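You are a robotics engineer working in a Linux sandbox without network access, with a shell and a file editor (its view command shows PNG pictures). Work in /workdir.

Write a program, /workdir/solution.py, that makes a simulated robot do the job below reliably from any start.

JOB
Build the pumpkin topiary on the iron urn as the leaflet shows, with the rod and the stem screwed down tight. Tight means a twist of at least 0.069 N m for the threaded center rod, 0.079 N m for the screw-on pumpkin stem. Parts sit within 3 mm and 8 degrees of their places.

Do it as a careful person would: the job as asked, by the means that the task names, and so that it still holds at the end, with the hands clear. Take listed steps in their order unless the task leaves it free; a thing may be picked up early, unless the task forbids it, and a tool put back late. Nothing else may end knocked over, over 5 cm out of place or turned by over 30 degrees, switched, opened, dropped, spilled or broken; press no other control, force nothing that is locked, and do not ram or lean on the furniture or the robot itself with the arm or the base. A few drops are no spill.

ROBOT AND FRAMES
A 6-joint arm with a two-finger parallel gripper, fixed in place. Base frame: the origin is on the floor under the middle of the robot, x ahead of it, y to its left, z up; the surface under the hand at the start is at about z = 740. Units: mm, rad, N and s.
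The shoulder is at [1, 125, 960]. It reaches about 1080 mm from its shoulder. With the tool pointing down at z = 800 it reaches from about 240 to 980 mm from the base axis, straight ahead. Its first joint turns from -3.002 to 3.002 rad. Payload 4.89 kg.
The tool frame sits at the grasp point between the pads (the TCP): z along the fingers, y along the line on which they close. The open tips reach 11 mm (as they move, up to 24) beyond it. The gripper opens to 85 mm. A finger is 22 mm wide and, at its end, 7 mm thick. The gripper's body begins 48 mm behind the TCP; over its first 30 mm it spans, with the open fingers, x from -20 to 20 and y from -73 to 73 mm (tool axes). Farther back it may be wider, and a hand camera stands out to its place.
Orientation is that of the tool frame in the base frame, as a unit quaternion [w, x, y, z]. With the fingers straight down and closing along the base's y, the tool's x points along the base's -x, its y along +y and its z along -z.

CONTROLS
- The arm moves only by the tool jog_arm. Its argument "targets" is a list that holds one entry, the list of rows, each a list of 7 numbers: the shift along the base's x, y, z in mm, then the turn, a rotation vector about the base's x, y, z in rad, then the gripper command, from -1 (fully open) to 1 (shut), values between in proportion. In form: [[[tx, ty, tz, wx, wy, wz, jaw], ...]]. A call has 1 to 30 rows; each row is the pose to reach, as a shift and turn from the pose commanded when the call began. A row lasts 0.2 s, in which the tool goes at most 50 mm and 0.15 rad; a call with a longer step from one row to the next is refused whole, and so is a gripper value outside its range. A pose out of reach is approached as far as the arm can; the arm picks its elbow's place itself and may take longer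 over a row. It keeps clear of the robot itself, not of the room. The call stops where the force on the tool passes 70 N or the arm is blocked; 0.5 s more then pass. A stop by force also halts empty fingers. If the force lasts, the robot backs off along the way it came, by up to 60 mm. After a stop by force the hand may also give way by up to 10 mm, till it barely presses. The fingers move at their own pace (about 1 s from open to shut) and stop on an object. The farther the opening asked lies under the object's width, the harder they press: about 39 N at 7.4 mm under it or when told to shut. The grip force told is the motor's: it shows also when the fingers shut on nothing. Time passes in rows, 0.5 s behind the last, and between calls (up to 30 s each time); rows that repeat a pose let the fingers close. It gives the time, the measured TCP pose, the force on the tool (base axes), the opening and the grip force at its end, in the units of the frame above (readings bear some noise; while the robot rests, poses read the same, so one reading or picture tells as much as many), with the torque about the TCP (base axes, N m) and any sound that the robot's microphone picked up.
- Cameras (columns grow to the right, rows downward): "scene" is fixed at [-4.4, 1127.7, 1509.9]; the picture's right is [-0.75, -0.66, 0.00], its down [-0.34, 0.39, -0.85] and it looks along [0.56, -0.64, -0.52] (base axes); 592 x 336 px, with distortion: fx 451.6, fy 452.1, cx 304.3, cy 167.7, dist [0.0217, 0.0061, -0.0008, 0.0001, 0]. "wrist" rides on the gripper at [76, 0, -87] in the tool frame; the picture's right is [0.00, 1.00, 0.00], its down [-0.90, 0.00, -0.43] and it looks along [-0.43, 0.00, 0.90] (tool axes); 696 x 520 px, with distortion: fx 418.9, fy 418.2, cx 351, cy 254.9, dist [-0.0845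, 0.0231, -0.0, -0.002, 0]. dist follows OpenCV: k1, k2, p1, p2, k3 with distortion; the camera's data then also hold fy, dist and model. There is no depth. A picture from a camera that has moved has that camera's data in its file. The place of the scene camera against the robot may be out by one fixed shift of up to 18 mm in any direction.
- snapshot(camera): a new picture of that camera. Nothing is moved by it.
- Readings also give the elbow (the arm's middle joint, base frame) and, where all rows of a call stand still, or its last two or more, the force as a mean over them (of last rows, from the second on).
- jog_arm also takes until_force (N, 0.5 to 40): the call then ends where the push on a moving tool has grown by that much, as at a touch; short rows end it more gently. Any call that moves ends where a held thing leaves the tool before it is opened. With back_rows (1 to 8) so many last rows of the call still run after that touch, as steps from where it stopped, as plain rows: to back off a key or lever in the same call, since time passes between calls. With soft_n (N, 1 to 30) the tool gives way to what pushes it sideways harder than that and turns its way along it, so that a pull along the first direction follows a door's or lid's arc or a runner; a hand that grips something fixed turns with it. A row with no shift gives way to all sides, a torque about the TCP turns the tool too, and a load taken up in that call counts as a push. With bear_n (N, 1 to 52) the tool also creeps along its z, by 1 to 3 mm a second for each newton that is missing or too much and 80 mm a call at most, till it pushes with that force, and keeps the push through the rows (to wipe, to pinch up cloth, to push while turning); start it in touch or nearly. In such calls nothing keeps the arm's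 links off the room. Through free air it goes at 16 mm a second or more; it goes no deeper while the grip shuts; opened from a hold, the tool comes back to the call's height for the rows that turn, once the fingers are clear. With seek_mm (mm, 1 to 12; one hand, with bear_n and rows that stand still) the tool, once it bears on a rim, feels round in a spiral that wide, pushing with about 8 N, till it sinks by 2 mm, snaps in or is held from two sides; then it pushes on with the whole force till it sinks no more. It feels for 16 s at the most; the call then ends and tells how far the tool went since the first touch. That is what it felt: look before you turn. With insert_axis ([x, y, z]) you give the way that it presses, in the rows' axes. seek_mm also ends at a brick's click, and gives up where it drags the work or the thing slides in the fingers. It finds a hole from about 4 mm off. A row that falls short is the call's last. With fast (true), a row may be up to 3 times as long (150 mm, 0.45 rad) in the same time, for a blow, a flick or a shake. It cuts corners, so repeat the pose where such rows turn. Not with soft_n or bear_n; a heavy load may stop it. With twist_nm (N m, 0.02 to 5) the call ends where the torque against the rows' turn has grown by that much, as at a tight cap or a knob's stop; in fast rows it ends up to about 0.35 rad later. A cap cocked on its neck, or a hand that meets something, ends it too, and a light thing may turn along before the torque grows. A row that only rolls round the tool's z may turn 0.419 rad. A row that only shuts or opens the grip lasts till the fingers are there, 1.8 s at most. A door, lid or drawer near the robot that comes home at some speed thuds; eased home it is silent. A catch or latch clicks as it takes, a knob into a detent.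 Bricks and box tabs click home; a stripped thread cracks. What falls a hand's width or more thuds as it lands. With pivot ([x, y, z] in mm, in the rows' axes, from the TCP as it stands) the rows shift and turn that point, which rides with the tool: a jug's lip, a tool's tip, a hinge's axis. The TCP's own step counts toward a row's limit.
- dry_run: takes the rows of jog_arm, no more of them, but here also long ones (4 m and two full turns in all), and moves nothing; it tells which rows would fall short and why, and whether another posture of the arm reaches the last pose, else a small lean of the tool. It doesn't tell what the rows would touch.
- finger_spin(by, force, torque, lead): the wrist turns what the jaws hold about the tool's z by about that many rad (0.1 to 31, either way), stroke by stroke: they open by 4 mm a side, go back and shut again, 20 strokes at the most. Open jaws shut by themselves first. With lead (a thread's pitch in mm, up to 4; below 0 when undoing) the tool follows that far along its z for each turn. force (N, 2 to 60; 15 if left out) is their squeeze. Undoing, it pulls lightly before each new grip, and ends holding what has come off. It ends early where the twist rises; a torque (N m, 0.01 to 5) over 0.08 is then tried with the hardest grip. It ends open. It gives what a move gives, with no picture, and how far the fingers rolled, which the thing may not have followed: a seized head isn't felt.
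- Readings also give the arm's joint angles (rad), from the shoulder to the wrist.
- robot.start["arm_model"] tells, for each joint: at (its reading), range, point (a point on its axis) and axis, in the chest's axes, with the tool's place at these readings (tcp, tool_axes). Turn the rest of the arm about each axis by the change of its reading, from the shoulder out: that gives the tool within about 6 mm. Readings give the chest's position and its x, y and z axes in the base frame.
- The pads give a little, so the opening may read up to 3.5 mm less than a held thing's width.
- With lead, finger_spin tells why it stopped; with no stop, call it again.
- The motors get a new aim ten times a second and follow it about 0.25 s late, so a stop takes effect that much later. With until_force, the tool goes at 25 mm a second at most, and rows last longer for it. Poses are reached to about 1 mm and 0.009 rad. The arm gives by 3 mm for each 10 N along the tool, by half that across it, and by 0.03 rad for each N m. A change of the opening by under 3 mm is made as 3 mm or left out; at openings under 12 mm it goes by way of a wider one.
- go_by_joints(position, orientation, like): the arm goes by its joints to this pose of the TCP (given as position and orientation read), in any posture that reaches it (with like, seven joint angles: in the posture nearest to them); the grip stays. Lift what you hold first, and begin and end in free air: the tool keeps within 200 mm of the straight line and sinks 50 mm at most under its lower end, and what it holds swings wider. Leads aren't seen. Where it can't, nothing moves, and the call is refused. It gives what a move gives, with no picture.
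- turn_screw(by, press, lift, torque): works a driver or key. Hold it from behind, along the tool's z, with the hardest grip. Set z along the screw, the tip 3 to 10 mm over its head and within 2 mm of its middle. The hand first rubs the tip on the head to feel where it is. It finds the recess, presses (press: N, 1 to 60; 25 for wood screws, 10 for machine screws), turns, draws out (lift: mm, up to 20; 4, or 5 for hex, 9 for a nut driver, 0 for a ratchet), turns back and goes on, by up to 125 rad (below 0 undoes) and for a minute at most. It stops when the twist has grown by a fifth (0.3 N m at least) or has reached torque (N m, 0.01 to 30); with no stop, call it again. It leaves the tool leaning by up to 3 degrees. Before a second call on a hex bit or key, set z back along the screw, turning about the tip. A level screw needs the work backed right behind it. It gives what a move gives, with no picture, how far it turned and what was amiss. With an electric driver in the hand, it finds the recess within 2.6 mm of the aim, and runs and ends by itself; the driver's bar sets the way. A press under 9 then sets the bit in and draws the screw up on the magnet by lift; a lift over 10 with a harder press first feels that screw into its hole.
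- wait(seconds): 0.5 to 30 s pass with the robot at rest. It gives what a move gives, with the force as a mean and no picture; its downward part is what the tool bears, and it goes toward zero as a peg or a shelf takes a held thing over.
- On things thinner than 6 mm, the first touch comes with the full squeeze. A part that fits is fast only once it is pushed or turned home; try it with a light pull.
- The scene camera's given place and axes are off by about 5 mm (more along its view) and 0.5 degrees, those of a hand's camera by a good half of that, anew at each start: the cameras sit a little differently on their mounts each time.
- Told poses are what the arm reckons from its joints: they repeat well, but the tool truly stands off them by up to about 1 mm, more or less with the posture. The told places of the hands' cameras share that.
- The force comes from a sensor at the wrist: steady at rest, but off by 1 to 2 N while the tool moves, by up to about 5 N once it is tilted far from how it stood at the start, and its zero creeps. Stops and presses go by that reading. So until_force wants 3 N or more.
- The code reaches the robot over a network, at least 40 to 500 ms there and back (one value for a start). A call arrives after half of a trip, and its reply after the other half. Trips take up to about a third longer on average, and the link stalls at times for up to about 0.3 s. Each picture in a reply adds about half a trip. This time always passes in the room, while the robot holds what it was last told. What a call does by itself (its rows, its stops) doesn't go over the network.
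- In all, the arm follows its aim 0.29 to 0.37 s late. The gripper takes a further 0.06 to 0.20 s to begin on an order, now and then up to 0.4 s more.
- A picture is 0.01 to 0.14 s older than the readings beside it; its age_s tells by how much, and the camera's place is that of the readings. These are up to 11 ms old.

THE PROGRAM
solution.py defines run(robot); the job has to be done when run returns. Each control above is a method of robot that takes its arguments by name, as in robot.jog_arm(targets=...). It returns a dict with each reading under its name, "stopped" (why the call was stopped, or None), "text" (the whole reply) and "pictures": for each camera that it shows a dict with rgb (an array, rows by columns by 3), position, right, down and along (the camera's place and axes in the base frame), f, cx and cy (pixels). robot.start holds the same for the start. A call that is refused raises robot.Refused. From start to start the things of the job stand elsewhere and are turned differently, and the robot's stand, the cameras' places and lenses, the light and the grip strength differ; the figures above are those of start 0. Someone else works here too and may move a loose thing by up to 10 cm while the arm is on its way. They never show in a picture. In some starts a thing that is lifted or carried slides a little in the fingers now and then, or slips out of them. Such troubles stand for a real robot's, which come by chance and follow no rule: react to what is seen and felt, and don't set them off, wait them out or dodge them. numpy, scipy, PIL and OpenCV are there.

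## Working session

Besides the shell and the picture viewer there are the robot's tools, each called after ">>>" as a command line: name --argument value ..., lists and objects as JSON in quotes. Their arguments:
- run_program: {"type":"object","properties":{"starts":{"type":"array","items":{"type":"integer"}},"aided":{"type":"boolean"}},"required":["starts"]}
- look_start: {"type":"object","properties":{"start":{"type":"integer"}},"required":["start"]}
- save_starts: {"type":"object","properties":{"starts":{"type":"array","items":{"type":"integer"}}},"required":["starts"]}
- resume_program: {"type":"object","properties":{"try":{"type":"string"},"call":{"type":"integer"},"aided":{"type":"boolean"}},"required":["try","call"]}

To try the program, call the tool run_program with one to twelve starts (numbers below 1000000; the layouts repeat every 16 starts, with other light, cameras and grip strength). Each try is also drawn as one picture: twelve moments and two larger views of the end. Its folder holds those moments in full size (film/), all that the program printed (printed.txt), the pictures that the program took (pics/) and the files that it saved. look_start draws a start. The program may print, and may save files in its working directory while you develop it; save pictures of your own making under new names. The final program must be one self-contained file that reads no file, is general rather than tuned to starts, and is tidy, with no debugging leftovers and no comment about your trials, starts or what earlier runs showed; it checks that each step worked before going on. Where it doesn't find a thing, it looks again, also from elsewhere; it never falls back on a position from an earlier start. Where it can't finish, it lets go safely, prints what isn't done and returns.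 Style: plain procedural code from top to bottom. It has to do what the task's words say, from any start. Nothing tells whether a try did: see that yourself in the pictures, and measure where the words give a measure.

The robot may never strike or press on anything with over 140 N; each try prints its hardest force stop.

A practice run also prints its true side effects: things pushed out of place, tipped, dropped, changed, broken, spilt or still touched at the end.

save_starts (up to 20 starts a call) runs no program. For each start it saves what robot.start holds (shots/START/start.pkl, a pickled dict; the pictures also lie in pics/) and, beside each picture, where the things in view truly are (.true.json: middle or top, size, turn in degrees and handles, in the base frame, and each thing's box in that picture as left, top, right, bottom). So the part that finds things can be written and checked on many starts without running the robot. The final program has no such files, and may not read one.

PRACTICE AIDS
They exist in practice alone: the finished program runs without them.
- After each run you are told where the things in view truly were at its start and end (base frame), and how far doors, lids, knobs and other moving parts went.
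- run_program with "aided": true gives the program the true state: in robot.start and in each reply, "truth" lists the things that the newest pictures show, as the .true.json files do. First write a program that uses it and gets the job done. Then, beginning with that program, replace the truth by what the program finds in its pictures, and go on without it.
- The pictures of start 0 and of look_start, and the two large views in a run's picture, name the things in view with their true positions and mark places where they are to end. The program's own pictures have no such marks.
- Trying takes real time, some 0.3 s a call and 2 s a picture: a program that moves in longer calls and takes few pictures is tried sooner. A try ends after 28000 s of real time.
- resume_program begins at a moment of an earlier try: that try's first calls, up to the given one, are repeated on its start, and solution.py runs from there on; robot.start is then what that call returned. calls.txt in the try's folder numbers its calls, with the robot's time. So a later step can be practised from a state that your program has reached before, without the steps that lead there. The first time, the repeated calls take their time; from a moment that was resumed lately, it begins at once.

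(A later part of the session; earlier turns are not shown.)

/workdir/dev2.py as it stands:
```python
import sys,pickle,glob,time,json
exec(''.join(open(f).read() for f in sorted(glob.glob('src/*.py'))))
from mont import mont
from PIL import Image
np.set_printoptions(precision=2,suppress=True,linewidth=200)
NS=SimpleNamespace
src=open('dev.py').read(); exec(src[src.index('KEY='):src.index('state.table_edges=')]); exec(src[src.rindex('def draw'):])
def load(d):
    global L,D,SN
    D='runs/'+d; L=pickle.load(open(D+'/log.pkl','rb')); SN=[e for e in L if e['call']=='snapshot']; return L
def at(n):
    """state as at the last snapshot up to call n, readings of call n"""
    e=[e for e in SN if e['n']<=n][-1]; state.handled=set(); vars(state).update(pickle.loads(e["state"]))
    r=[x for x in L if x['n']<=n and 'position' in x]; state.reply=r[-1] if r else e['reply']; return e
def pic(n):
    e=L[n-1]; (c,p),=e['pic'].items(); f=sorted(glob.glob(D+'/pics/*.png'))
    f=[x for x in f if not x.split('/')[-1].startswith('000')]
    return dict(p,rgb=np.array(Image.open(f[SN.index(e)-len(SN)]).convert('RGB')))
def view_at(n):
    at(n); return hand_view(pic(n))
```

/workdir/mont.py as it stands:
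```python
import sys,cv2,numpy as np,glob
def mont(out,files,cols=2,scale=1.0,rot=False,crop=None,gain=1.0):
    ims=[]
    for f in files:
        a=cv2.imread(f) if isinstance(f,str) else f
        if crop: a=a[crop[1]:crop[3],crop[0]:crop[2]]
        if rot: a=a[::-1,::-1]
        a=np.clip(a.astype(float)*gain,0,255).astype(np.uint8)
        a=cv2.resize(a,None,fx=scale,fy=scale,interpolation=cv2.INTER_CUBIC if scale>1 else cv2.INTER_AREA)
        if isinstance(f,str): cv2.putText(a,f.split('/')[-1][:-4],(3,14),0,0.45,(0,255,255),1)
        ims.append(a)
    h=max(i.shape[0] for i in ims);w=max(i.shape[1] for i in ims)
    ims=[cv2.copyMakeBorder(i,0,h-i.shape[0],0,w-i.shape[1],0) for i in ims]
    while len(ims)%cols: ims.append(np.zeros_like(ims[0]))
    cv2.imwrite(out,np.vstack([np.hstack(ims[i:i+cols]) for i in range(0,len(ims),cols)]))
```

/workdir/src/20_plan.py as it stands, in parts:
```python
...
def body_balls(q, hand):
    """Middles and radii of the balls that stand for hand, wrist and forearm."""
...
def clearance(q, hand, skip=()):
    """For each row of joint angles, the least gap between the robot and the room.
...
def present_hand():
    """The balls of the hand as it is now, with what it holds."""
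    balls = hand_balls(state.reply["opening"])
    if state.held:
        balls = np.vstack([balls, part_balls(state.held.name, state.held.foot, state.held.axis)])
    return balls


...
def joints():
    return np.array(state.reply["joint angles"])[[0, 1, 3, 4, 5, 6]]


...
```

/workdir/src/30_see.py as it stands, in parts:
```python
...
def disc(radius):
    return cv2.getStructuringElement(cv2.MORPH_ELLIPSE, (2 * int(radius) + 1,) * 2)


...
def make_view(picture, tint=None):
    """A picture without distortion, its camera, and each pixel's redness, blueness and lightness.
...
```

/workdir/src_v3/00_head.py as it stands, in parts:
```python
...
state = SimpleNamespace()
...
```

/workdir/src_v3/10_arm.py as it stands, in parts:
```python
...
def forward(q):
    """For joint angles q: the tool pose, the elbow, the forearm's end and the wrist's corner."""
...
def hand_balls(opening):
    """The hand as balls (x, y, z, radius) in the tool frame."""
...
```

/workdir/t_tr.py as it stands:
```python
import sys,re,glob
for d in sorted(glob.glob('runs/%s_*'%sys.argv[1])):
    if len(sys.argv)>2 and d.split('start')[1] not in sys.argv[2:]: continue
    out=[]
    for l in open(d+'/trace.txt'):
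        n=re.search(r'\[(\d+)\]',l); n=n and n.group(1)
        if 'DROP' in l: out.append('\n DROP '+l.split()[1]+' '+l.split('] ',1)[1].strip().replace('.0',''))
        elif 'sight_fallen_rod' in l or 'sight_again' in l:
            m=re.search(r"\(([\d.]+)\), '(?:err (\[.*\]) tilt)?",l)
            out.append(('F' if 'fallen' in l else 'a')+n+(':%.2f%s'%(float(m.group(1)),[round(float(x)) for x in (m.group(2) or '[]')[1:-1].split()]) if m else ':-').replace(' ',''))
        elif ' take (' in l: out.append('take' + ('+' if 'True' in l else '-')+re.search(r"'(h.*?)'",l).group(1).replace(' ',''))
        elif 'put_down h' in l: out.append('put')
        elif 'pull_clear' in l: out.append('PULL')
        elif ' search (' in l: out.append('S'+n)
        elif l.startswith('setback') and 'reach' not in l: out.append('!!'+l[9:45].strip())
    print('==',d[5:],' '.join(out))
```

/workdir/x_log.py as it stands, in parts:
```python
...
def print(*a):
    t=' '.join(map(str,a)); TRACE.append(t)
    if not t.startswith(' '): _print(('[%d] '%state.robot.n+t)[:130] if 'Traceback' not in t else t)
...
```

>>> run_program --starts '[72,73,77,78,79,80,81,82]' --aided true

```text
start 72: the program ran to its end; ended at 683 s after 422 calls; force stops 0; side effects: none; picture: runs/036_start72/film.png
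truly, at the start (base frame, mm): cast iron urn middle [541.0, 303.0, 780.0], turned -65.0 degrees; large orange stacking pumpkin middle [857.0, 665.0, 762.0], turned 163.0 degrees; green leaf collar middle [491.0, 181.0, 744.0], turned 110.0 degrees; medium white stacking pumpkin middle [706.0, 130.0, 759.0], turned -18.0 degrees; red leaf collar middle [748.0, 607.0, 744.0], turned 128.0 degrees; small blue stacking pumpkin middle [566.0, 428.0, 756.0], turned 65.0 degrees; threaded center rod middle [800.0, 388.0, 815.0], turned -101.0 degrees; screw-on pumpkin stem middle [800.0, 238.0, 750.0], turned 94.0 degrees
truly, at the end (base frame, mm): cast iron urn middle [483.0, 314.0, 780.0], turned -66.0 degrees; large orange stacking pumpkin middle [484.0, 314.0, 834.0], turned 65.0 degrees; green leaf collar middle [483.0, 314.0, 860.0], turned 74.0 degrees; medium white stacking pumpkin middle [885.0, 272.0, 765.0], turned -171.0 degrees; red leaf collar middle [748.0, 607.0, 744.0], turned 128.0 degrees; small blue stacking pumpkin middle [566.0, 428.0, 756.0], turned 65.0 degrees; threaded center rod middle [483.0, 314.0, 888.0], turned -148.0 degrees; screw-on pumpkin stem middle [870.0, 231.0, 750.0], turned -129.0 degrees; topiary leaflet middle [1004.0, 366.0, 873.0], turned -92.0 degrees; rod holder middle [800.0, 388.0, 757.0], turned -101.0 degrees
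[313] setback: the white pumpkin could not be taken
[366] setback: the white pumpkin could not be taken
[419] setback: the white pumpkin could not be taken
[422] LOST white

start 73: the program ran to its end; ended at 944 s after 508 calls; force stops 0; side effects: topiary stem is still touched; topiary medium was dropped, not set down; topiary large was dropped, not set down; picture: runs/036_start73/film.png
truly, at the start (base frame, mm): cast iron urn middle [755.0, 549.0, 780.0], turned 85.0 degrees; large orange stacking pumpkin middle [866.0, 630.0, 762.0], turned 122.0 degrees; green leaf collar middle [734.0, 342.0, 744.0], turned -99.0 degrees; medium white stacking pumpkin middle [906.0, 399.0, 759.0], turned -149.0 degrees; red leaf collar middle [615.0, 614.0, 744.0], turned -62.0 degrees; small blue stacking pumpkin middle [561.0, 469.0, 756.0], turned 22.0 degrees; threaded center rod middle [869.0, 283.0, 815.0], turned -65.0 degrees; screw-on pumpkin stem middle [618.0, 348.0, 750.0], turned -154.0 degrees
truly, at the end (base frame, mm): cast iron urn middle [755.0, 549.0, 780.0], turned 85.0 degrees; large orange stacking pumpkin middle [755.0, 548.0, 834.0], turned -67.0 degrees; green leaf collar middle [755.0, 548.0, 860.0], turned -158.0 degrees; medium white stacking pumpkin middle [755.0, 548.0, 884.0], turned -128.0 degrees; red leaf collar middle [755.0, 548.0, 907.0], turned -133.0 degrees; small blue stacking pumpkin middle [754.0, 548.0, 928.0], turned -7.0 degrees; threaded center rod middle [755.0, 549.0, 888.0], turned -11.0 degrees; screw-on pumpkin stem middle [610.0, 387.0, 811.0], turned -127.0 degrees; rod holder middle [869.0, 283.0, 757.0], turned -65.0 degrees
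[128] setback: the orange pumpkin did not come up
[508] END True

start 77: the program ran to its end; ended at 1060 s after 477 calls; force stops 0; side effects: topiary medium was dropped, not set down; topiary large was dropped, not set down; picture: runs/036_start77/film.png
truly, at the start (base frame, mm): cast iron urn middle [680.0, 434.0, 780.0], turned 90.0 degrees; large orange stacking pumpkin middle [653.0, 560.0, 762.0], turned -147.0 degrees; green leaf collar middle [576.0, 311.0, 744.0], turned -55.0 degrees; medium white stacking pumpkin middle [774.0, 367.0, 759.0], turned -109.0 degrees; red leaf collar middle [839.0, 597.0, 744.0], turned -9.0 degrees; small blue stacking pumpkin middle [779.0, 481.0, 756.0], turned 149.0 degrees; threaded center rod middle [752.0, 234.0, 815.0], turned -121.0 degrees; screw-on pumpkin stem middle [697.0, 108.0, 750.0], turned 85.0 degrees
truly, at the end (base frame, mm): cast iron urn middle [680.0, 434.0, 780.0], turned 90.0 degrees; large orange stacking pumpkin middle [679.0, 434.0, 834.0], turned 60.0 degrees; green leaf collar middle [679.0, 433.0, 860.0], turned 49.0 degrees; medium white stacking pumpkin middle [680.0, 433.0, 884.0], turned 140.0 degrees; red leaf collar middle [680.0, 433.0, 907.0], turned -16.0 degrees; small blue stacking pumpkin middle [680.0, 433.0, 928.0], turned 32.0 degrees; threaded center rod middle [680.0, 434.0, 888.0], turned -154.0 degrees; screw-on pumpkin stem middle [676.0, 33.0, 756.0], turned -167.0 degrees; rod holder middle [750.0, 229.0, 757.0], turned -117.0 degrees
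[456] setback: the stem is not between the pads
[465] setback: the stem is not between the pads
[474] setback: the stem is not between the pads
[477] END False

start 78: the program ran to its end; ended at 761 s after 447 calls; force stops 0; side effects: topiary stem is still touched; picture: runs/036_start78/film.png
truly, at the start (base frame, mm): cast iron urn middle [660.0, 498.0, 780.0], turned 26.0 degrees; large orange stacking pumpkin middle [634.0, 627.0, 762.0], turned -145.0 degrees; green leaf collar middle [583.0, 271.0, 744.0], turned 88.0 degrees; medium white stacking pumpkin middle [663.0, 381.0, 759.0], turned 46.0 degrees; red leaf collar middle [787.0, 576.0, 744.0], turned 80.0 degrees; small blue stacking pumpkin middle [681.0, 306.0, 756.0], turned -172.0 degrees; threaded center rod middle [786.0, 274.0, 815.0], turned -123.0 degrees; screw-on pumpkin stem middle [579.0, 360.0, 750.0], turned -124.0 degrees
truly, at the end (base frame, mm): cast iron urn middle [660.0, 498.0, 780.0], turned 26.0 degrees; large orange stacking pumpkin middle [660.0, 498.0, 834.0], turned 109.0 degrees; green leaf collar middle [661.0, 498.0, 860.0], turned 125.0 degrees; medium white stacking pumpkin middle [660.0, 498.0, 884.0], turned 0.0 degrees; red leaf collar middle [661.0, 498.0, 907.0], turned 101.0 degrees; small blue stacking pumpkin middle [660.0, 497.0, 928.0], turned 48.0 degrees; threaded center rod middle [660.0, 498.0, 888.0], turned -159.0 degrees; screw-on pumpkin stem middle [470.0, 550.0, 810.0], turned -175.0 degrees; rod holder middle [786.0, 274.0, 757.0], turned -123.0 degrees
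[215] setback: the white pumpkin did not come up
[447] END True

start 79: the program ran to its end; ended at 918 s after 494 calls; force stops 0; side effects: topiary stem is still touched; picture: runs/036_start79/film.png
truly, at the start (base frame, mm): cast iron urn middle [760.0, 383.0, 780.0], turned 101.0 degrees; large orange stacking pumpkin middle [670.0, 661.0, 762.0], turned 110.0 degrees; green leaf collar middle [786.0, 131.0, 744.0], turned 143.0 degrees; medium white stacking pumpkin middle [650.0, 288.0, 759.0], turned -19.0 degrees; red leaf collar middle [548.0, 459.0, 744.0], turned 128.0 degrees; small blue stacking pumpkin middle [735.0, 524.0, 756.0], turned 100.0 degrees; threaded center rod middle [761.0, 250.0, 815.0], turned -121.0 degrees; screw-on pumpkin stem middle [653.0, 214.0, 750.0], turned -93.0 degrees
truly, at the end (base frame, mm): cast iron urn middle [759.0, 383.0, 780.0], turned 101.0 degrees; large orange stacking pumpkin middle [759.0, 383.0, 834.0], turned -61.0 degrees; green leaf collar middle [760.0, 382.0, 860.0], turned 108.0 degrees; medium white stacking pumpkin middle [759.0, 383.0, 884.0], turned 84.0 degrees; red leaf collar middle [759.0, 384.0, 907.0], turned -175.0 degrees; small blue stacking pumpkin middle [759.0, 383.0, 928.0], turned 22.0 degrees; threaded center rod middle [759.0, 383.0, 888.0], turned -164.0 degrees; screw-on pumpkin stem middle [551.0, 102.0, 810.0], turned 116.0 degrees; rod holder middle [761.0, 250.0, 757.0], turned -121.0 degrees
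[494] END True

start 80: the program ran to its end; ended at 1229 s after 647 calls; force stops 0; side effects: none; picture: runs/036_start80/film.png
truly, at the start (base frame, mm): cast iron urn middle [655.0, 389.0, 780.0], turned 179.0 degrees; large orange stacking pumpkin middle [715.0, 553.0, 762.0], turned -163.0 degrees; green leaf collar middle [711.0, 74.0, 744.0], turned -53.0 degrees; medium white stacking pumpkin middle [854.0, 77.0, 759.0], turned 33.0 degrees; red leaf collar middle [816.0, 498.0, 744.0], turned -83.0 degrees; small blue stacking pumpkin middle [687.0, 664.0, 756.0], turned -15.0 degrees; threaded center rod middle [739.0, 191.0, 815.0], turned -96.0 degrees; screw-on pumpkin stem middle [563.0, 254.0, 750.0], turned -100.0 degrees; rod holder middle [739.0, 191.0, 757.0], turned -96.0 degrees
truly, at the end (base frame, mm): cast iron urn middle [655.0, 388.0, 780.0], turned 179.0 degrees; large orange stacking pumpkin middle [655.0, 389.0, 834.0], turned -160.0 degrees; green leaf collar middle [655.0, 389.0, 860.0], turned -126.0 degrees; medium white stacking pumpkin middle [655.0, 389.0, 884.0], turned 62.0 degrees; red leaf collar middle [655.0, 388.0, 907.0], turned -17.0 degrees; small blue stacking pumpkin middle [655.0, 389.0, 928.0], turned -53.0 degrees; threaded center rod middle [655.0, 388.0, 888.0], turned -132.0 degrees; screw-on pumpkin stem middle [505.0, 174.0, 750.0], turned 145.0 degrees; rod holder middle [739.0, 191.0, 757.0], turned -96.0 degrees
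[308] setback: the red collar is not between the pads
[526] setback: the stem could not be taken
[585] setback: the stem could not be taken
[644] setback: the stem could not be taken
[647] END False

start 81: the program ran to its end; ended at 1018 s after 531 calls; force stops 0; side effects: topiary stem is still touched; picture: runs/036_start81/film.png
truly, at the start (base frame, mm): cast iron urn middle [624.0, 531.0, 780.0], turned 105.0 degrees; large orange stacking pumpkin middle [817.0, 699.0, 762.0], turned -25.0 degrees; green leaf collar middle [774.0, 480.0, 744.0], turned 58.0 degrees; medium white stacking pumpkin middle [809.0, 269.0, 759.0], turned -163.0 degrees; red leaf collar middle [565.0, 308.0, 744.0], turned -50.0 degrees; small blue stacking pumpkin middle [759.0, 578.0, 756.0], turned -75.0 degrees; threaded center rod middle [720.0, 287.0, 815.0], turned -71.0 degrees; screw-on pumpkin stem middle [648.0, 437.0, 750.0], turned -147.0 degrees; rod holder middle [720.0, 287.0, 757.0], turned -71.0 degrees
truly, at the end (base frame, mm): cast iron urn middle [624.0, 531.0, 780.0], turned 105.0 degrees; large orange stacking pumpkin middle [624.0, 531.0, 834.0], turned 77.0 degrees; green leaf collar middle [624.0, 531.0, 860.0], turned 101.0 degrees; medium white stacking pumpkin middle [625.0, 530.0, 884.0], turned -62.0 degrees; red leaf collar middle [623.0, 531.0, 907.0], turned -30.0 degrees; small blue stacking pumpkin middle [623.0, 531.0, 928.0], turned -48.0 degrees; threaded center rod middle [624.0, 531.0, 888.0], turned -107.0 degrees; screw-on pumpkin stem middle [527.0, 445.0, 816.0], turned 90.0 degrees; rod holder middle [720.0, 287.0, 757.0], turned -71.0 degrees
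[531] END True

start 82: the program ran to its end; ended at 764 s after 444 calls; force stops 0; side effects: topiary stem is still touched; picture: runs/036_start82/film.png
truly, at the start (base frame, mm): cast iron urn middle [719.0, -323.0, 780.0], turned 177.0 degrees; large orange stacking pumpkin middle [922.0, -162.0, 762.0], turned 139.0 degrees; green leaf collar middle [494.0, -523.0, 744.0], turned 52.0 degrees; medium white stacking pumpkin middle [668.0, -624.0, 759.0], turned 42.0 degrees; red leaf collar middle [575.0, -260.0, 744.0], turned -127.0 degrees; small blue stacking pumpkin middle [658.0, -185.0, 756.0], turned -99.0 degrees; threaded center rod middle [673.0, -466.0, 815.0], turned -136.0 degrees; screw-on pumpkin stem middle [509.0, -400.0, 750.0], turned 0.0 degrees; rod holder middle [673.0, -466.0, 757.0], turned -136.0 degrees
truly, at the end (base frame, mm): cast iron urn middle [719.0, -323.0, 780.0], turned 177.0 degrees; large orange stacking pumpkin middle [719.0, -324.0, 834.0], turned 30.0 degrees; green leaf collar middle [720.0, -324.0, 860.0], turned -3.0 degrees; medium white stacking pumpkin middle [719.0, -324.0, 884.0], turned -150.0 degrees; red leaf collar middle [720.0, -324.0, 907.0], turned 133.0 degrees; small blue stacking pumpkin middle [719.0, -324.0, 928.0], turned 132.0 degrees; threaded center rod middle [719.0, -323.0, 888.0], turned 176.0 degrees; screw-on pumpkin stem middle [540.0, -504.0, 810.0], turned 152.0 degrees; rod holder middle [673.0, -467.0, 757.0], turned -137.0 degrees; topiary leaflet middle [975.0, -451.0, 873.0], turned -130.0 degrees
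[221] setback: stopped on the way (stopped in row 3: the arm was blocked (forearm on something outside); the commanded pose is now
[444] END True
```

```bash
cd /workdir && python3 t_tr.py 036 72 77 80 82 | cut -c1-900; grep -n -B8 -A6 'blocked' runs/036_start82/trace.txt | cut -c1-220 | head -40
```

```text
== 036_start72 S26 S28 a45:1.00[0,0,0] take-h-135t0 a48:0.98[0,0,0] take+h-135t0 a67:0.95[0,0,0] take-h80t57 a70:0.96[0,0,0] take+h75t57 
 DROP orange ([791, 568, 762], 180, 'from urn 399') S87 a90:0.90[0,0,0] take+h115t57 
 DROP orange ([856, 502, 762], 0, 'from urn 417') S107 a110:0.99[0,0,0] take+h50t10 put a124:0.96[0,-1,0] take+h-75t57 a144:1.00[0,0,0] take-h170t41 a147:1.00[0,0,0] take+h170t41 
 DROP green ([575, 208, 744], 0, 'from urn 140') S166 a169:1.00[0,0,0] take+h130t41 
 DROP green ([505, 185, 744], 0, 'from urn 131') S186 a189:1.00[0,0,0] take+h155t41 a211:0.97[0,0,0] take-h115t41 a214:0.97[0,0,0] take+h115t41 
 DROP white ([885, 272, 765], 90, 'from urn 404') S233 S243 a243:- PULL S250 a250:- PULL S265 a265:- PULL S285 a285:- PULL S292 a292:- PULL S299 a299:- PULL S306 a306:- PULL S313 a313:- PULL !!the white pumpkin could not be taken S321 a321:- PULL S326 a326:- PULL S331 a331:- PULL S338 a338:- PULL S345 a345:- PULL S352 a352:- PULL S359 a359:- PULL S366 a366:- PULL !!the white pumpkin could not be taken S376 a376:- PULL S383 a383:- PULL S390 a390:- PULL S397 a397:- PULL S402 a402:- PULL S407 a407:- PULL S414 a414:- PULL S419 a419:- PULL !!the white pumpkin could not be taken
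== 036_start77 S6 a21:0.98[-1,0,0] take+h-135t0 a41:0.96[0,0,0] take+h-10t57 
 DROP orange ([508, 681, 762], 0, 'from urn 301') S62 a65:0.96[0,-1,0] take+h10t57 
 DROP orange ([347, 567, 762], 180, 'from urn 358') S82 a85:0.96[0,-1,0] take+h-75t57 a110:1.00[0,-1,0] take+h-50t41 
 DROP green ([578, 337, 744], 0, 'from urn 140') S127 a130:1.00[-1,0,0] take+h-50t41 
 DROP green ([583, 318, 744], 0, 'from urn 150') S147 a150:1.00[-1,-1,0] take+h-55t41 a173:0.98[0,0,0] take+h115t41 
 DROP white ([873, 240, 759], 0, 'from urn 274') S192 a195:1.00[0,-1,0] put PULL a211:0.99[-1,0,0] take+h100t41 
 DROP white ([943, 38, 759], 180, 'from urn 475') S230 a233:0.99[0,0,0] take+h30t41 a252:1.00[-1,-1,0] take+h95t46 
 DROP red ([839, 590, 744], 0, 'from urn 223') S268 a271:1.00[0,0,0] take+h95t41 
 DROP red ([841, 469, 744], 0, 'from urn 165') S287 a290:0.99[0,0,0] take+h140t0 put a303:1.00[-1,0,0] take+h110t41 a321:1.00[-1,0,0] take+h130t41 
 DROP blue ([880, 405, 756], 0, 'from urn 202') S337 a340:1.00[0,-1,0] put PULL a357:1.00[-1,0,0] take+h130t35 
 DROP blue ([834, 505, 756], 180, 'from urn 170') S375 a378:0.99[0,0,0] take+h75t41 a396:0.77[2,-2,0] put PULL a411:0.86[0,0,0] take-h50t50 a415:0.96[1,-1,0] take+h135t-42 
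 DROP stem ([676, 126, 750], 98, 'from urn 307') S430 a433:0.97[-2,1,0] take+h-42t-42 
 DROP stem ([676, 33, 756], 180, 'from urn 400') S450 a453:0.95[-5,1,0] !!the stem is not between the pads a462:1.00[-4,1,0] !!the stem is not between the pads a471:0.99[-5,1,0] !!the stem is not between the pads
== 036_start80 S14 a31:0.96[0,0,0] take+h-155t0 a50:0.96[0,0,0] take+h125t57 
 DROP orange ([797, 504, 767], 157, 'from urn 183') S66 a69:0.63[-1,1,-5] put PULL a86:0.97[-1,0,0] take-h-10t57 a89:0.96[0,0,0] take+h-10t57 
 DROP orange ([593, 551, 762], 0, 'from urn 173') S106 a109:0.95[0,0,0] take+h-10t57 a133:1.00[0,0,0] take+h20t41 
 DROP green ([671, 114, 744], 180, 'from urn 276') S150 a153:- take-h80t41 a156:- take+h50t57 put a171:1.00[1,0,0] take-h45t41 a174:1.00[0,0,0] take+h45t41 
 DROP green ([679, 215, 744], 0, 'from urn 176') S192 a195:1.00[1,0,0] put PULL a212:1.00[0,0,0] take+h-55t41 a230:0.98[0,0,0] take+h-45t41 
 DROP white ([820, -73, 759], 0, 'from urn 491') S246 a249:0.98[-1,0,0] take+h-95t41 
 DROP white ([845, 126, 759], 0, 'from urn 325') S265 a268:0.98[0,0,0] take+h95t41 a286:1.00[0,0,0] take+h100t41 
 DROP red ([839, 461, 744], 0, 'from urn 198') S302 a305:1.00[0,0,0] !!the red collar is not between the pa a314:0.99[1,0,0] take-h100t41 a317:1.00[0,1,0] take+h105t41 
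 DROP red ([804, 515, 744], 0, 'from urn 195') S333 a336:1.00[0,0,0] take+h110t41 a355:1.00[0,1,0] take+h-30t41 
 DROP blue ([642, 668, 756], 0, 'from urn 279') S372 a376:1.00[0,1,0] take+h-35t41 
 DROP blue ([622, 602, 756], 180, 'from urn 216') S392 a395:1.00[0,0,0] take+h-55t41 a413:1.00[2,0,0] put PULL a429:0.99[0,0,0] take-h100t50 a433:0.93[0,1,0] take+h-45t-42 
 DROP stem ([609, 224, 750], 98, 'from urn 171') S450 a454:0.89[-1,1,0] take+h-58t-42 
 DROP stem ([505, 174, 750], 98, 'from urn 262') S471 S477 a477:- take-h59t-42 S484 a484:- take-h59t-42 S491 a491:- take-h59t-42 S498 a498:- take-h59t-42 S505 a505:- take-h59t-42 S512 a512:- take-h59t-42 S519 a519:- take-h59t-42 S526 a526:- take-h59t-42 !!the stem could not be taken S536 a536:- take-h59t-42 S543 a543:- take-h59t-42 S550 a550:- take-h59t-42 S557 a557:- take-h59t-42 S564 a564:- take-h59t-42 S571 a571:- take-h59t-42 S578 a578:- take-h59t-42 S585 a585:- take-h59t-42 !!the stem could not be taken S595 a595:- take-h59t-42 S602 a602:- take-h59t-42 S609 a609:- take-h59t-42 S616 a616:- take-h59t-42 S623 a623:- take-h59t-42 S630 a630:- take-h59t-42 S637 a637:- take-h59t-42 S644 a644:- take-h59t-42 !!the stem could not be taken
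== 036_start82 S7 a41:0.90[0,-2,0] take+h155t0 a61:0.98[-1,-1,0] take-h-55t57 a64:0.99[0,0,0] take+h-60t57 
 DROP orange None S81 a84:0.99[] take+h-60t57 
 DROP orange ([752, 52, 762], 0, 'from urn 377') S105 a108:0.98[1,-1,0] take+h-115t57 a127:1.00[1,-1,0] take+h170t41 
 DROP green ([626, -505, 744], 0, 'from urn 204') S145 a148:1.00[0,-1,0] put PULL a164:1.00[-1,-1,0] take+h45t41 
 DROP green ([502, -522, 744], 0, 'from urn 295') S182 a185:1.00[1,-1,0] take+h-175t41 a204:1.00[0,0,0] take+h-130t41 
 DROP white ([781, -437, 765], 90, 'from urn 128') !!stopped on the way (stopped in row 3 S232 a235:0.96[0,0,0] take+h-117t-35 
 DROP white ([868, -197, 766], 61, 'from urn 195') S251 a254:1.00[1,-1,0] take+h87t-20 a275:1.00[0,-1,0] take-h90t41 a278:1.00[0,-1,0] take+h90t41 
 DROP red ([597, -324, 744], 0, 'from urn 123') S295 a298:1.00[0,-1,0] take+h55t41 
 DROP red ([581, -264, 744], 0, 'from urn 152') S315 a318:1.00[-1,-1,0] take+h70t41 a337:1.00[0,-1,0] take-h45t41 a340:1.00[0,-1,0] take+h45t41 
 DROP blue ([691, -57, 756], 0, 'from urn 268') S357 a360:0.99[0,-1,0] take+h75t41 
 DROP blue ([507, -292, 756], 0, 'from urn 215') S377 a380:0.99[0,-1,0] take+h85t41 a400:1.00[-1,-1,0] take+h-0t-42 
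 DROP stem ([495, -478, 750], 98, 'from urn 272') S416 a420:0.95[0,0,0] take+h-148t-42 
 DROP stem ([540, -504, 750], 98, 'from urn 254') S437 a440:0.98[-2,-2,0] take+h51t-42
74-  [201] t348 mount ('green', 0.0, '==========')
75-  [204] t353 sight_again ('white', (([ 668.14, -624.09,  759.  ]), ([0., 0., 1.]), (1.0), 'err [ 0.14 -0.09  0.  ] tilt 0'))
76-  [208] t361 take ('white', True, 'h-130 t41', 49.2, (([-12.32,   0.  ,  22.68]), ([ 0.66, -0.  , -0.75])))
77-  DROP white 7 [756.9, -485.5, 895.9] ([781.0, -437.0, 765.0], 90, 'from urn 128')
78-  [213] carry_over raised Setback('stopped on the way (dropped)')
79- setback: stopped on the way (dropped)
80-     foot over seat [  34.45 -164.02    5.35]
81-  [218] t376 find_urn ((0.5), ([ 719.79, -324.32,  740.  ]), 'err [ 0.79 -1.32  0.  ] tilt 0')
82:      [221] t382 stopped in row 3: the arm was blocked (forearm on something outside) [355.3, -791.8, 1063.8] F [-0.1, 0.8, 0.6] T 0.04
83:  [221] search raised Setback('stopped on the way (stopped in row 3: the arm was blocked (forearm on something outside); the commanded pose is now the measured one)')
84:setback: stopped on the way (stopped in row 3: the arm was blocked (forearm on something outside); the commanded pose is now the measured one)
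85:      [224] t386 stopped in row 3: the arm was blocked (forearm on something outside) [355.1, -792.4, 1069.1] F [0.3, 0.5, -0.2] T 0.0
86-  [226] t391 find_urn ((0.9), ([ 719.75, -323.87,  740.  ]), 'err [ 0.75 -0.87  0.  ] tilt 0')
87-  [232] t402 search (['white'], ([ 787.  , -895.18,  740.  ]))
88-  [235] t407 sight_again ('white', (([ 781.25, -437.28,  765.  ]), ([-0.45, -0.89,  0.  ]), (0.9556962025316456), 'err [ 0.25 -0.28  0.  ] tilt 90'))
89-  [239] t416 take ('white', True, 'h-117 t-35', 48.8, (([-15.92,  -0.  ,  18.57]), ([ 0.82,  0.  , -0.57])))
90-  DROP white 8 [765.9, -450.7, 868.0] ([868.0, -197.0, 766.0], 61, 'from urn 195')
91-  [243] carry_over raised Setback('stopped on the way (dropped)')
```

```bash
cd /workdir && cat > /tmp/a.py <<'E'
exec(open('dev2.py').read())
load('036_start82')
for n in range(217,227):
    e=L[n-1]; print(n,e['call'],e.get('position'),e.get('elbow'),e.get('joint angles'),(e.get('stopped') or '')[:60])
at(221); q=joints(); print([x.round() for x in forward(q)]); print(clearance(q,present_hand()))
m,r=body_balls(q[None],present_hand()); print((-(m[...,:2]@state.room[:,:2].T+state.room[:,2]).max(-1)-r).min())
print(state.leaflet, state.arm.base)
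print(state.table_edges.round(2))
ims=[]
for n in (218,219):
    if L[n-1]['call']=='snapshot': ims.append(cv2.resize(pic(n)['rgb'],None,fx=1,fy=1))
print([i.shape for i in ims])
Image.fromarray(cv2.resize(ims[-1],None,fx=2,fy=2)).save('v/a.png')
E
python3 /tmp/a.py
```

```text
217 jog_arm [792.6, -311.5, 1040.6] [363.1, -168.9, 1206.0] [-0.529, 0.953, 0.0, 0.393, 1.187, 1.712, -0.693] 
218 snapshot None None None 
219 snapshot None None None 
220 jog_arm [369.9, -784.8, 1062.3] [157.0, -324.9, 1217.2] [-1.3, 0.923, 0.0, 0.452, 1.442, 1.759, -1.691] 
221 jog_arm [355.3, -791.8, 1063.8] [152.0, -327.1, 1214.9] [-1.318, 0.927, 0.0, 0.442, 1.442, 1.765, -1.721] stopped in row 3: the arm was blocked (forearm on something 
222 wait [355.2, -791.9, 1063.8] [152.0, -328.0, 1215.0] [-1.318, 0.929, 0.0, 0.442, 1.442, 1.766, -1.721] 
223 jog_arm [354.5, -791.8, 1063.7] [152.1, -325.9, 1216.0] [-1.318, 0.923, 0.0, 0.449, 1.445, 1.766, -1.721] 
224 jog_arm [355.1, -792.4, 1069.1] [151.8, -329.2, 1213.0] [-1.318, 0.934, 0.0, 0.417, 1.424, 1.766, -1.721] stopped in row 3: the arm was blocked (forearm on something 
225 jog_arm [744.9, -394.2, 1040.5] [316.0, -217.1, 1220.9] [-0.723, 0.909, 0.0, 0.468, 1.194, 1.473, 0.489] 
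226 snapshot None None None 
[array([ 355., -792., 1064.]), array([[-1., -0., -0.],
       [-0.,  1., -0.],
       [ 0., -0., -1.]]), array([ 145., -329., 1215.]), array([ 241., -701., 1294.]), array([ 371., -667., 1294.])]
[-32.67]
-22.669333310518482
(array([ 899.08, -406.24,  740.  ]), array([ 0.76, -0.65,  0.  ])) [ 60.   0. 960.]
[[   -0.75     0.67   354.35]
 [    0.71    -0.7  -1208.6 ]
 [   -0.55     0.83   174.73]
 [    0.97     0.23 -1195.23]
 [    0.9      0.43 -1102.21]
 [    0.69     0.72  -938.72]
 [    0.71     0.71  -951.06]
 [   -1.      -0.      15.  ]
 [   -0.8     -0.6   -303.  ]
 [   -0.71    -0.7   -361.46]
 [    0.45    -0.89 -1258.91]
 [    0.71    -0.71 -1209.15]
 [   -0.71     0.71   357.09]
 [   -0.7      0.71   355.54]
 [    0.      -1.   -1110.  ]
 [   -0.71    -0.71  -367.7 ]]
[(520, 696, 3), (336, 592, 3)]
```

View /workdir/runs/036_start82/film.png

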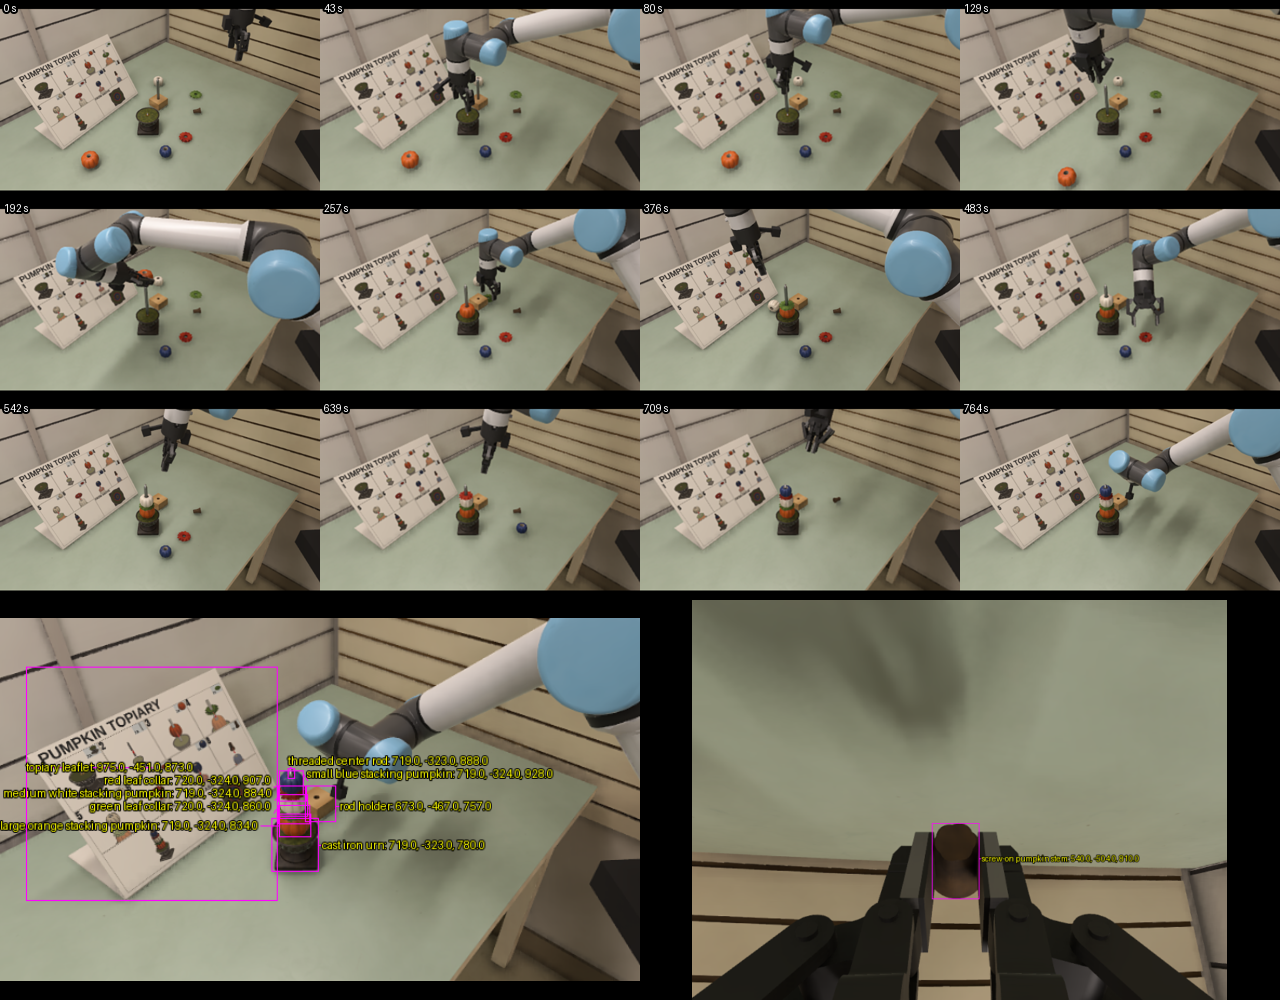

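```bash
cd /workdir && cat > /tmp/a.py <<'E'
exec(open('dev2.py').read())
load('036_start82')
at(221); q=joints()
for e in SN:
    st=pickle.loads(e['state'])
    if 'room' not in st: continue
    vars(state).update(st); m,r=body_balls(q[None],hand_balls(85))
    g=round((-(m[...,:2]@state.room[:,:2].T+state.room[:,2]).max(-1)-r).min())
    if g!=globals().get('last'): print(e['n'],list(e['pic']),e['stack'],g)
    last=g
ims=[]
for n in (1,219):
    v=make_view(pic(n)); im=v.rgb.astype(np.uint8).copy()
    count, labels, stats, _ = cv2.connectedComponentsWithStats(cv2.morphologyEx(v.table, cv2.MORPH_OPEN, disc(3)))
    t=labels == 1 + np.argmax(stats[1:, cv2.CC_STAT_AREA]); im[t]=im[t]*0.6+[0,0,100]; ims.append(im); print(v.tint)
Image.fromarray(np.hstack(ims)).save('v/a.png')
E
python3 /tmp/a.py
```

```text
3 ['wrist'] ['survey', 'g', 'search', 'look'] -24
81 ['wrist'] ['locate', 'g', 'search', 'look'] -23
226 ['wrist'] ['_get', 'look_for_lost', 'look_at_urn', 'look'] 278
251 ['wrist'] ['locate', 'g', 'search', 'look'] 279
(np.float64(-0.02499999999999997), np.float64(-0.14499999999999996))
(np.float64(-0.265), np.float64(0.11499999999999999))
```

View /workdir/v/a.png

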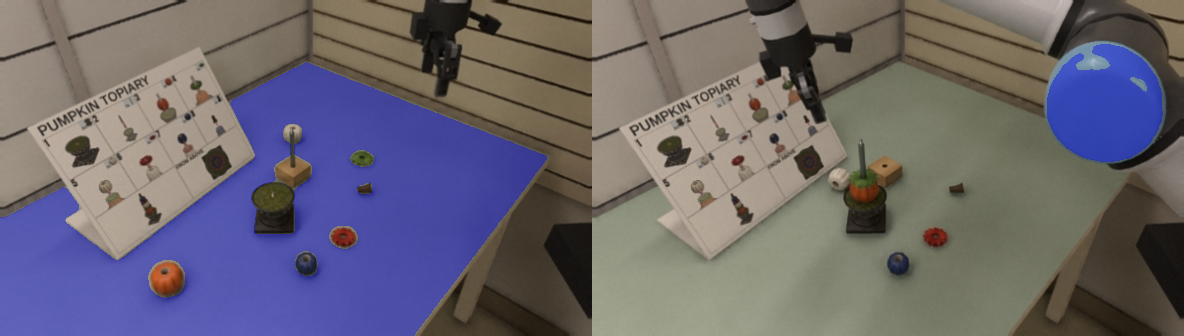

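```bash
cd /workdir && cat > /tmp/a.py <<'E'
exec(open('dev2.py').read())
from scipy.spatial import HalfspaceIntersection
for d in sorted(glob.glob('runs/029_*')+glob.glob('runs/03[1-6]_*')):
    load(d[5:]); out=[]; last=None
    for e in SN:
        st=pickle.loads(e['state'])
        if 'table_edges' not in st or 'urn' not in st['things']: continue
        P=HalfspaceIntersection(st['table_edges'],st['things']['urn'].foot[:2]).intersections
        s=tuple(sorted(int(round(x,-1)) for x in cv2.minAreaRect(P.astype(np.float32))[1]))
        if s!=last: out.append('%dx%d'%s)
        last=s
    v=make_view(pic(1)); print(d[5:],np.round(v.tint,2),np.round(st['tint'],2),out[0],out[-1])
E
python3 /tmp/a.py | awk '{printf "%s | ", $0} NR%2==0{print ""}' | sed 's/_start/:/g'
```

```text
029:16 [-0.03 -0.16] [-0.02 -0.16] 840x1220 840x1230 | 029:17 [-0.01 -0.21] [-0.03 -0.16] 840x1170 850x1250 | 
029:18 [-0.02 -0.18] [-0.02 -0.15] 840x1240 840x1240 | 029:19 [-0.03 -0.14] [-0.06 -0.12] 840x1220 840x1220 | 
029:20 [-0.03 -0.12] [-0.02 -0.14] 830x1100 840x1230 | 029:22 [-0.02 -0.14] [-0.08 -0.09] 840x1300 840x1300 | 
029:23 [-0.04 -0.14] [-0.06 -0.12] 830x1120 840x1290 | 029:24 [-0.06 -0.15] [-0.02 -0.18] 840x1280 840x1280 | 
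029:25 [-0.03 -0.18] [-0.04 -0.18] 840x1300 850x1310 | 029:26 [-0.02 -0.2 ] [-0.02 -0.15] 840x1310 850x1310 | 
029:27 [-0.09 -0.12] [-0.06 -0.12] 820x1150 850x1190 | 029:28 [-0.02 -0.2 ] [-0.02 -0.2 ] 840x1220 840x1220 | 
031:41 [-0.04 -0.16] [-0.02 -0.18] 840x1280 850x1280 | 031:42 [-0.08 -0.12] [-0.03 -0.15] 830x1160 840x1280 | 
031:43 [-0.06 -0.16] [ 0.   -0.18] 830x1250 840x1290 | 031:44 [-0.06 -0.14] [-0.03 -0.14] 840x1160 1060x1450 | 
031:45 [-0.04 -0.14] [ 0.   -0.18] 850x1290 850x1310 | 031:46 [-0.02 -0.15] [-0.03 -0.15] 840x1050 840x1280 | 
031:47 [ 0.   -0.18] [-0.06 -0.14] 840x1200 840x1300 | 031:48 [-0.03 -0.14] [-0.06 -0.15] 830x1150 860x1280 | 
032:49 [-0.08 -0.14] [-0.08 -0.12] 840x1070 850x1260 | 032:50 [-0.01 -0.2 ] [-0.08 -0.18] 840x1240 850x1300 | 
032:51 [-0.04 -0.18] [-0.06 -0.1 ] 840x1280 840x1310 | 032:52 [-0.06 -0.14] [-0.02 -0.14] 850x1290 850x1300 | 
032:53 [-0.12 -0.1 ] [-0.06 -0.14] 840x1150 850x1220 | 032:54 [-0.12 -0.08] [-0.04 -0.12] 840x1170 840x1180 | 
033:55 [-0.06 -0.14] [-0.03 -0.12] 840x1230 850x1250 | 033:56 [-0.08 -0.12] [-0.06 -0.14] 830x1260 830x1260 | 
033:57 [-0.02 -0.2 ] [-0.02 -0.2 ] 840x1030 840x1130 | 033:58 [-0.06 -0.12] [-0.02 -0.14] 840x1250 840x1250 | 
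033:59 [-0.06 -0.18] [-0.02 -0.2 ] 840x1240 840x1240 | 033:60 [-0.03 -0.18] [-0.03 -0.16] 840x1230 840x1240 | 
034:61 [-0.02 -0.14] [-0.02 -0.14] 820x1280 830x1290 | 034:62 [-0.03 -0.12] [-0.03 -0.12] 830x1280 860x1290 | 
034:63 [-0.02 -0.14] [-0.08 -0.12] 810x1280 810x1280 | 034:64 [-0.08 -0.09] [-0.08 -0.08] 840x1170 840x1300 | 
034:65 [-0.02 -0.18] [-0.08 -0.14] 830x1170 830x1170 | 034:66 [-0.04 -0.14] [-0.08 -0.14] 840x1040 840x1050 | 
034:67 [-0.06 -0.14] [-0.03 -0.14] 860x1040 850x1150 | 034:68 [-0.06 -0.14] [-0.02 -0.15] 830x1220 840x1230 | 
035:69 [-0.08 -0.12] [-0.06 -0.14] 840x1190 840x1260 | 035:70 [ 0.04 -0.18] [-0.03 -0.12] 820x1200 840x1290 | 
035:71 [-0.08 -0.1 ] [-0.06 -0.14] 840x1110 840x1280 | 035:72 [-0.02 -0.16] [-0.02 -0.2 ] 860x1220 860x1300 | 
035:73 [-0.08 -0.14] [-0.04 -0.15] 840x1300 840x1300 | 035:74 [-0.02 -0.18] [-0.04 -0.16] 830x1170 840x1300 | 
035:75 [-0.03 -0.12] [-0.04 -0.14] 840x1310 840x1320 | 035:76 [-0.08 -0.1 ] [-0.02 -0.14] 840x1170 840x1310 | 
036:72 [-0.02 -0.16] [-0.02 -0.2 ] 860x1220 860x1310 | 036:73 [-0.08 -0.14] [-0.04 -0.15] 840x1300 840x1300 | 
036:77 [-0.03 -0.14] [-0.03 -0.14] 840x1020 840x1310 | 036:78 [-0.06 -0.12] [-0.03 -0.1 ] 840x1140 850x1290 | 
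036:79 [-0.03 -0.14] [-0.02 -0.15] 840x1210 840x1310 | 036:80 [-0.12 -0.1 ] [-0.09 -0.15] 860x1300 860x1320 | 
036:81 [-0.02 -0.12] [-0.06 -0.08] 830x1070 830x1260 | 036:82 [-0.02 -0.14] [-0.02 -0.16] 850x1140 850x1970 | 
```

```bash
cd /workdir && cat > /tmp/a.py <<'E'
exec(open('dev2.py').read())
from scipy.spatial import HalfspaceIntersection
load('031_start44'); last=None; prev=None; ims=[]
for e in SN:
    st=pickle.loads(e['state'])
    if 'table_edges' in st and 'urn' in st['things']:
        P=HalfspaceIntersection(st['table_edges'],st['things']['urn'].foot[:2]).intersections
        s=tuple(sorted(int(round(x,-1)) for x in cv2.minAreaRect(P.astype(np.float32))[1]))
        if s!=last:
            print(prev['n'],list(prev['pic']),prev['stack'],s)
            if s[0]>880:
                v=view_at(prev['n']) if 'wrist' in prev['pic'] else make_view(pic(prev['n'])); im=v.rgb.astype(np.uint8).copy()
                count, labels, stats, _ = cv2.connectedComponentsWithStats(cv2.morphologyEx(v.table, cv2.MORPH_OPEN, disc(3)))
                t=labels == 1 + np.argmax(stats[1:, cv2.CC_STAT_AREA]); im[t]=im[t]*0.6+[0,0,100]; ims.append(cv2.resize(im,(500,374)))
        last=s
    prev=e
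Image.fromarray(np.hstack(ims[:3])).save('v/a.png')
E
python3 /tmp/a.py
```

```text
3 ['wrist'] ['survey', 'g', 'search', 'look'] (840, 1160)
8 ['wrist'] ['survey', 'g', 'search', 'look'] (840, 1250)
205 ['scene'] ['mount', 'fetch', 'locate', 'scene_hints'] (1040, 1450)
249 ['scene'] ['mount', 'fetch', 'locate', 'scene_hints'] (1060, 1450)
```

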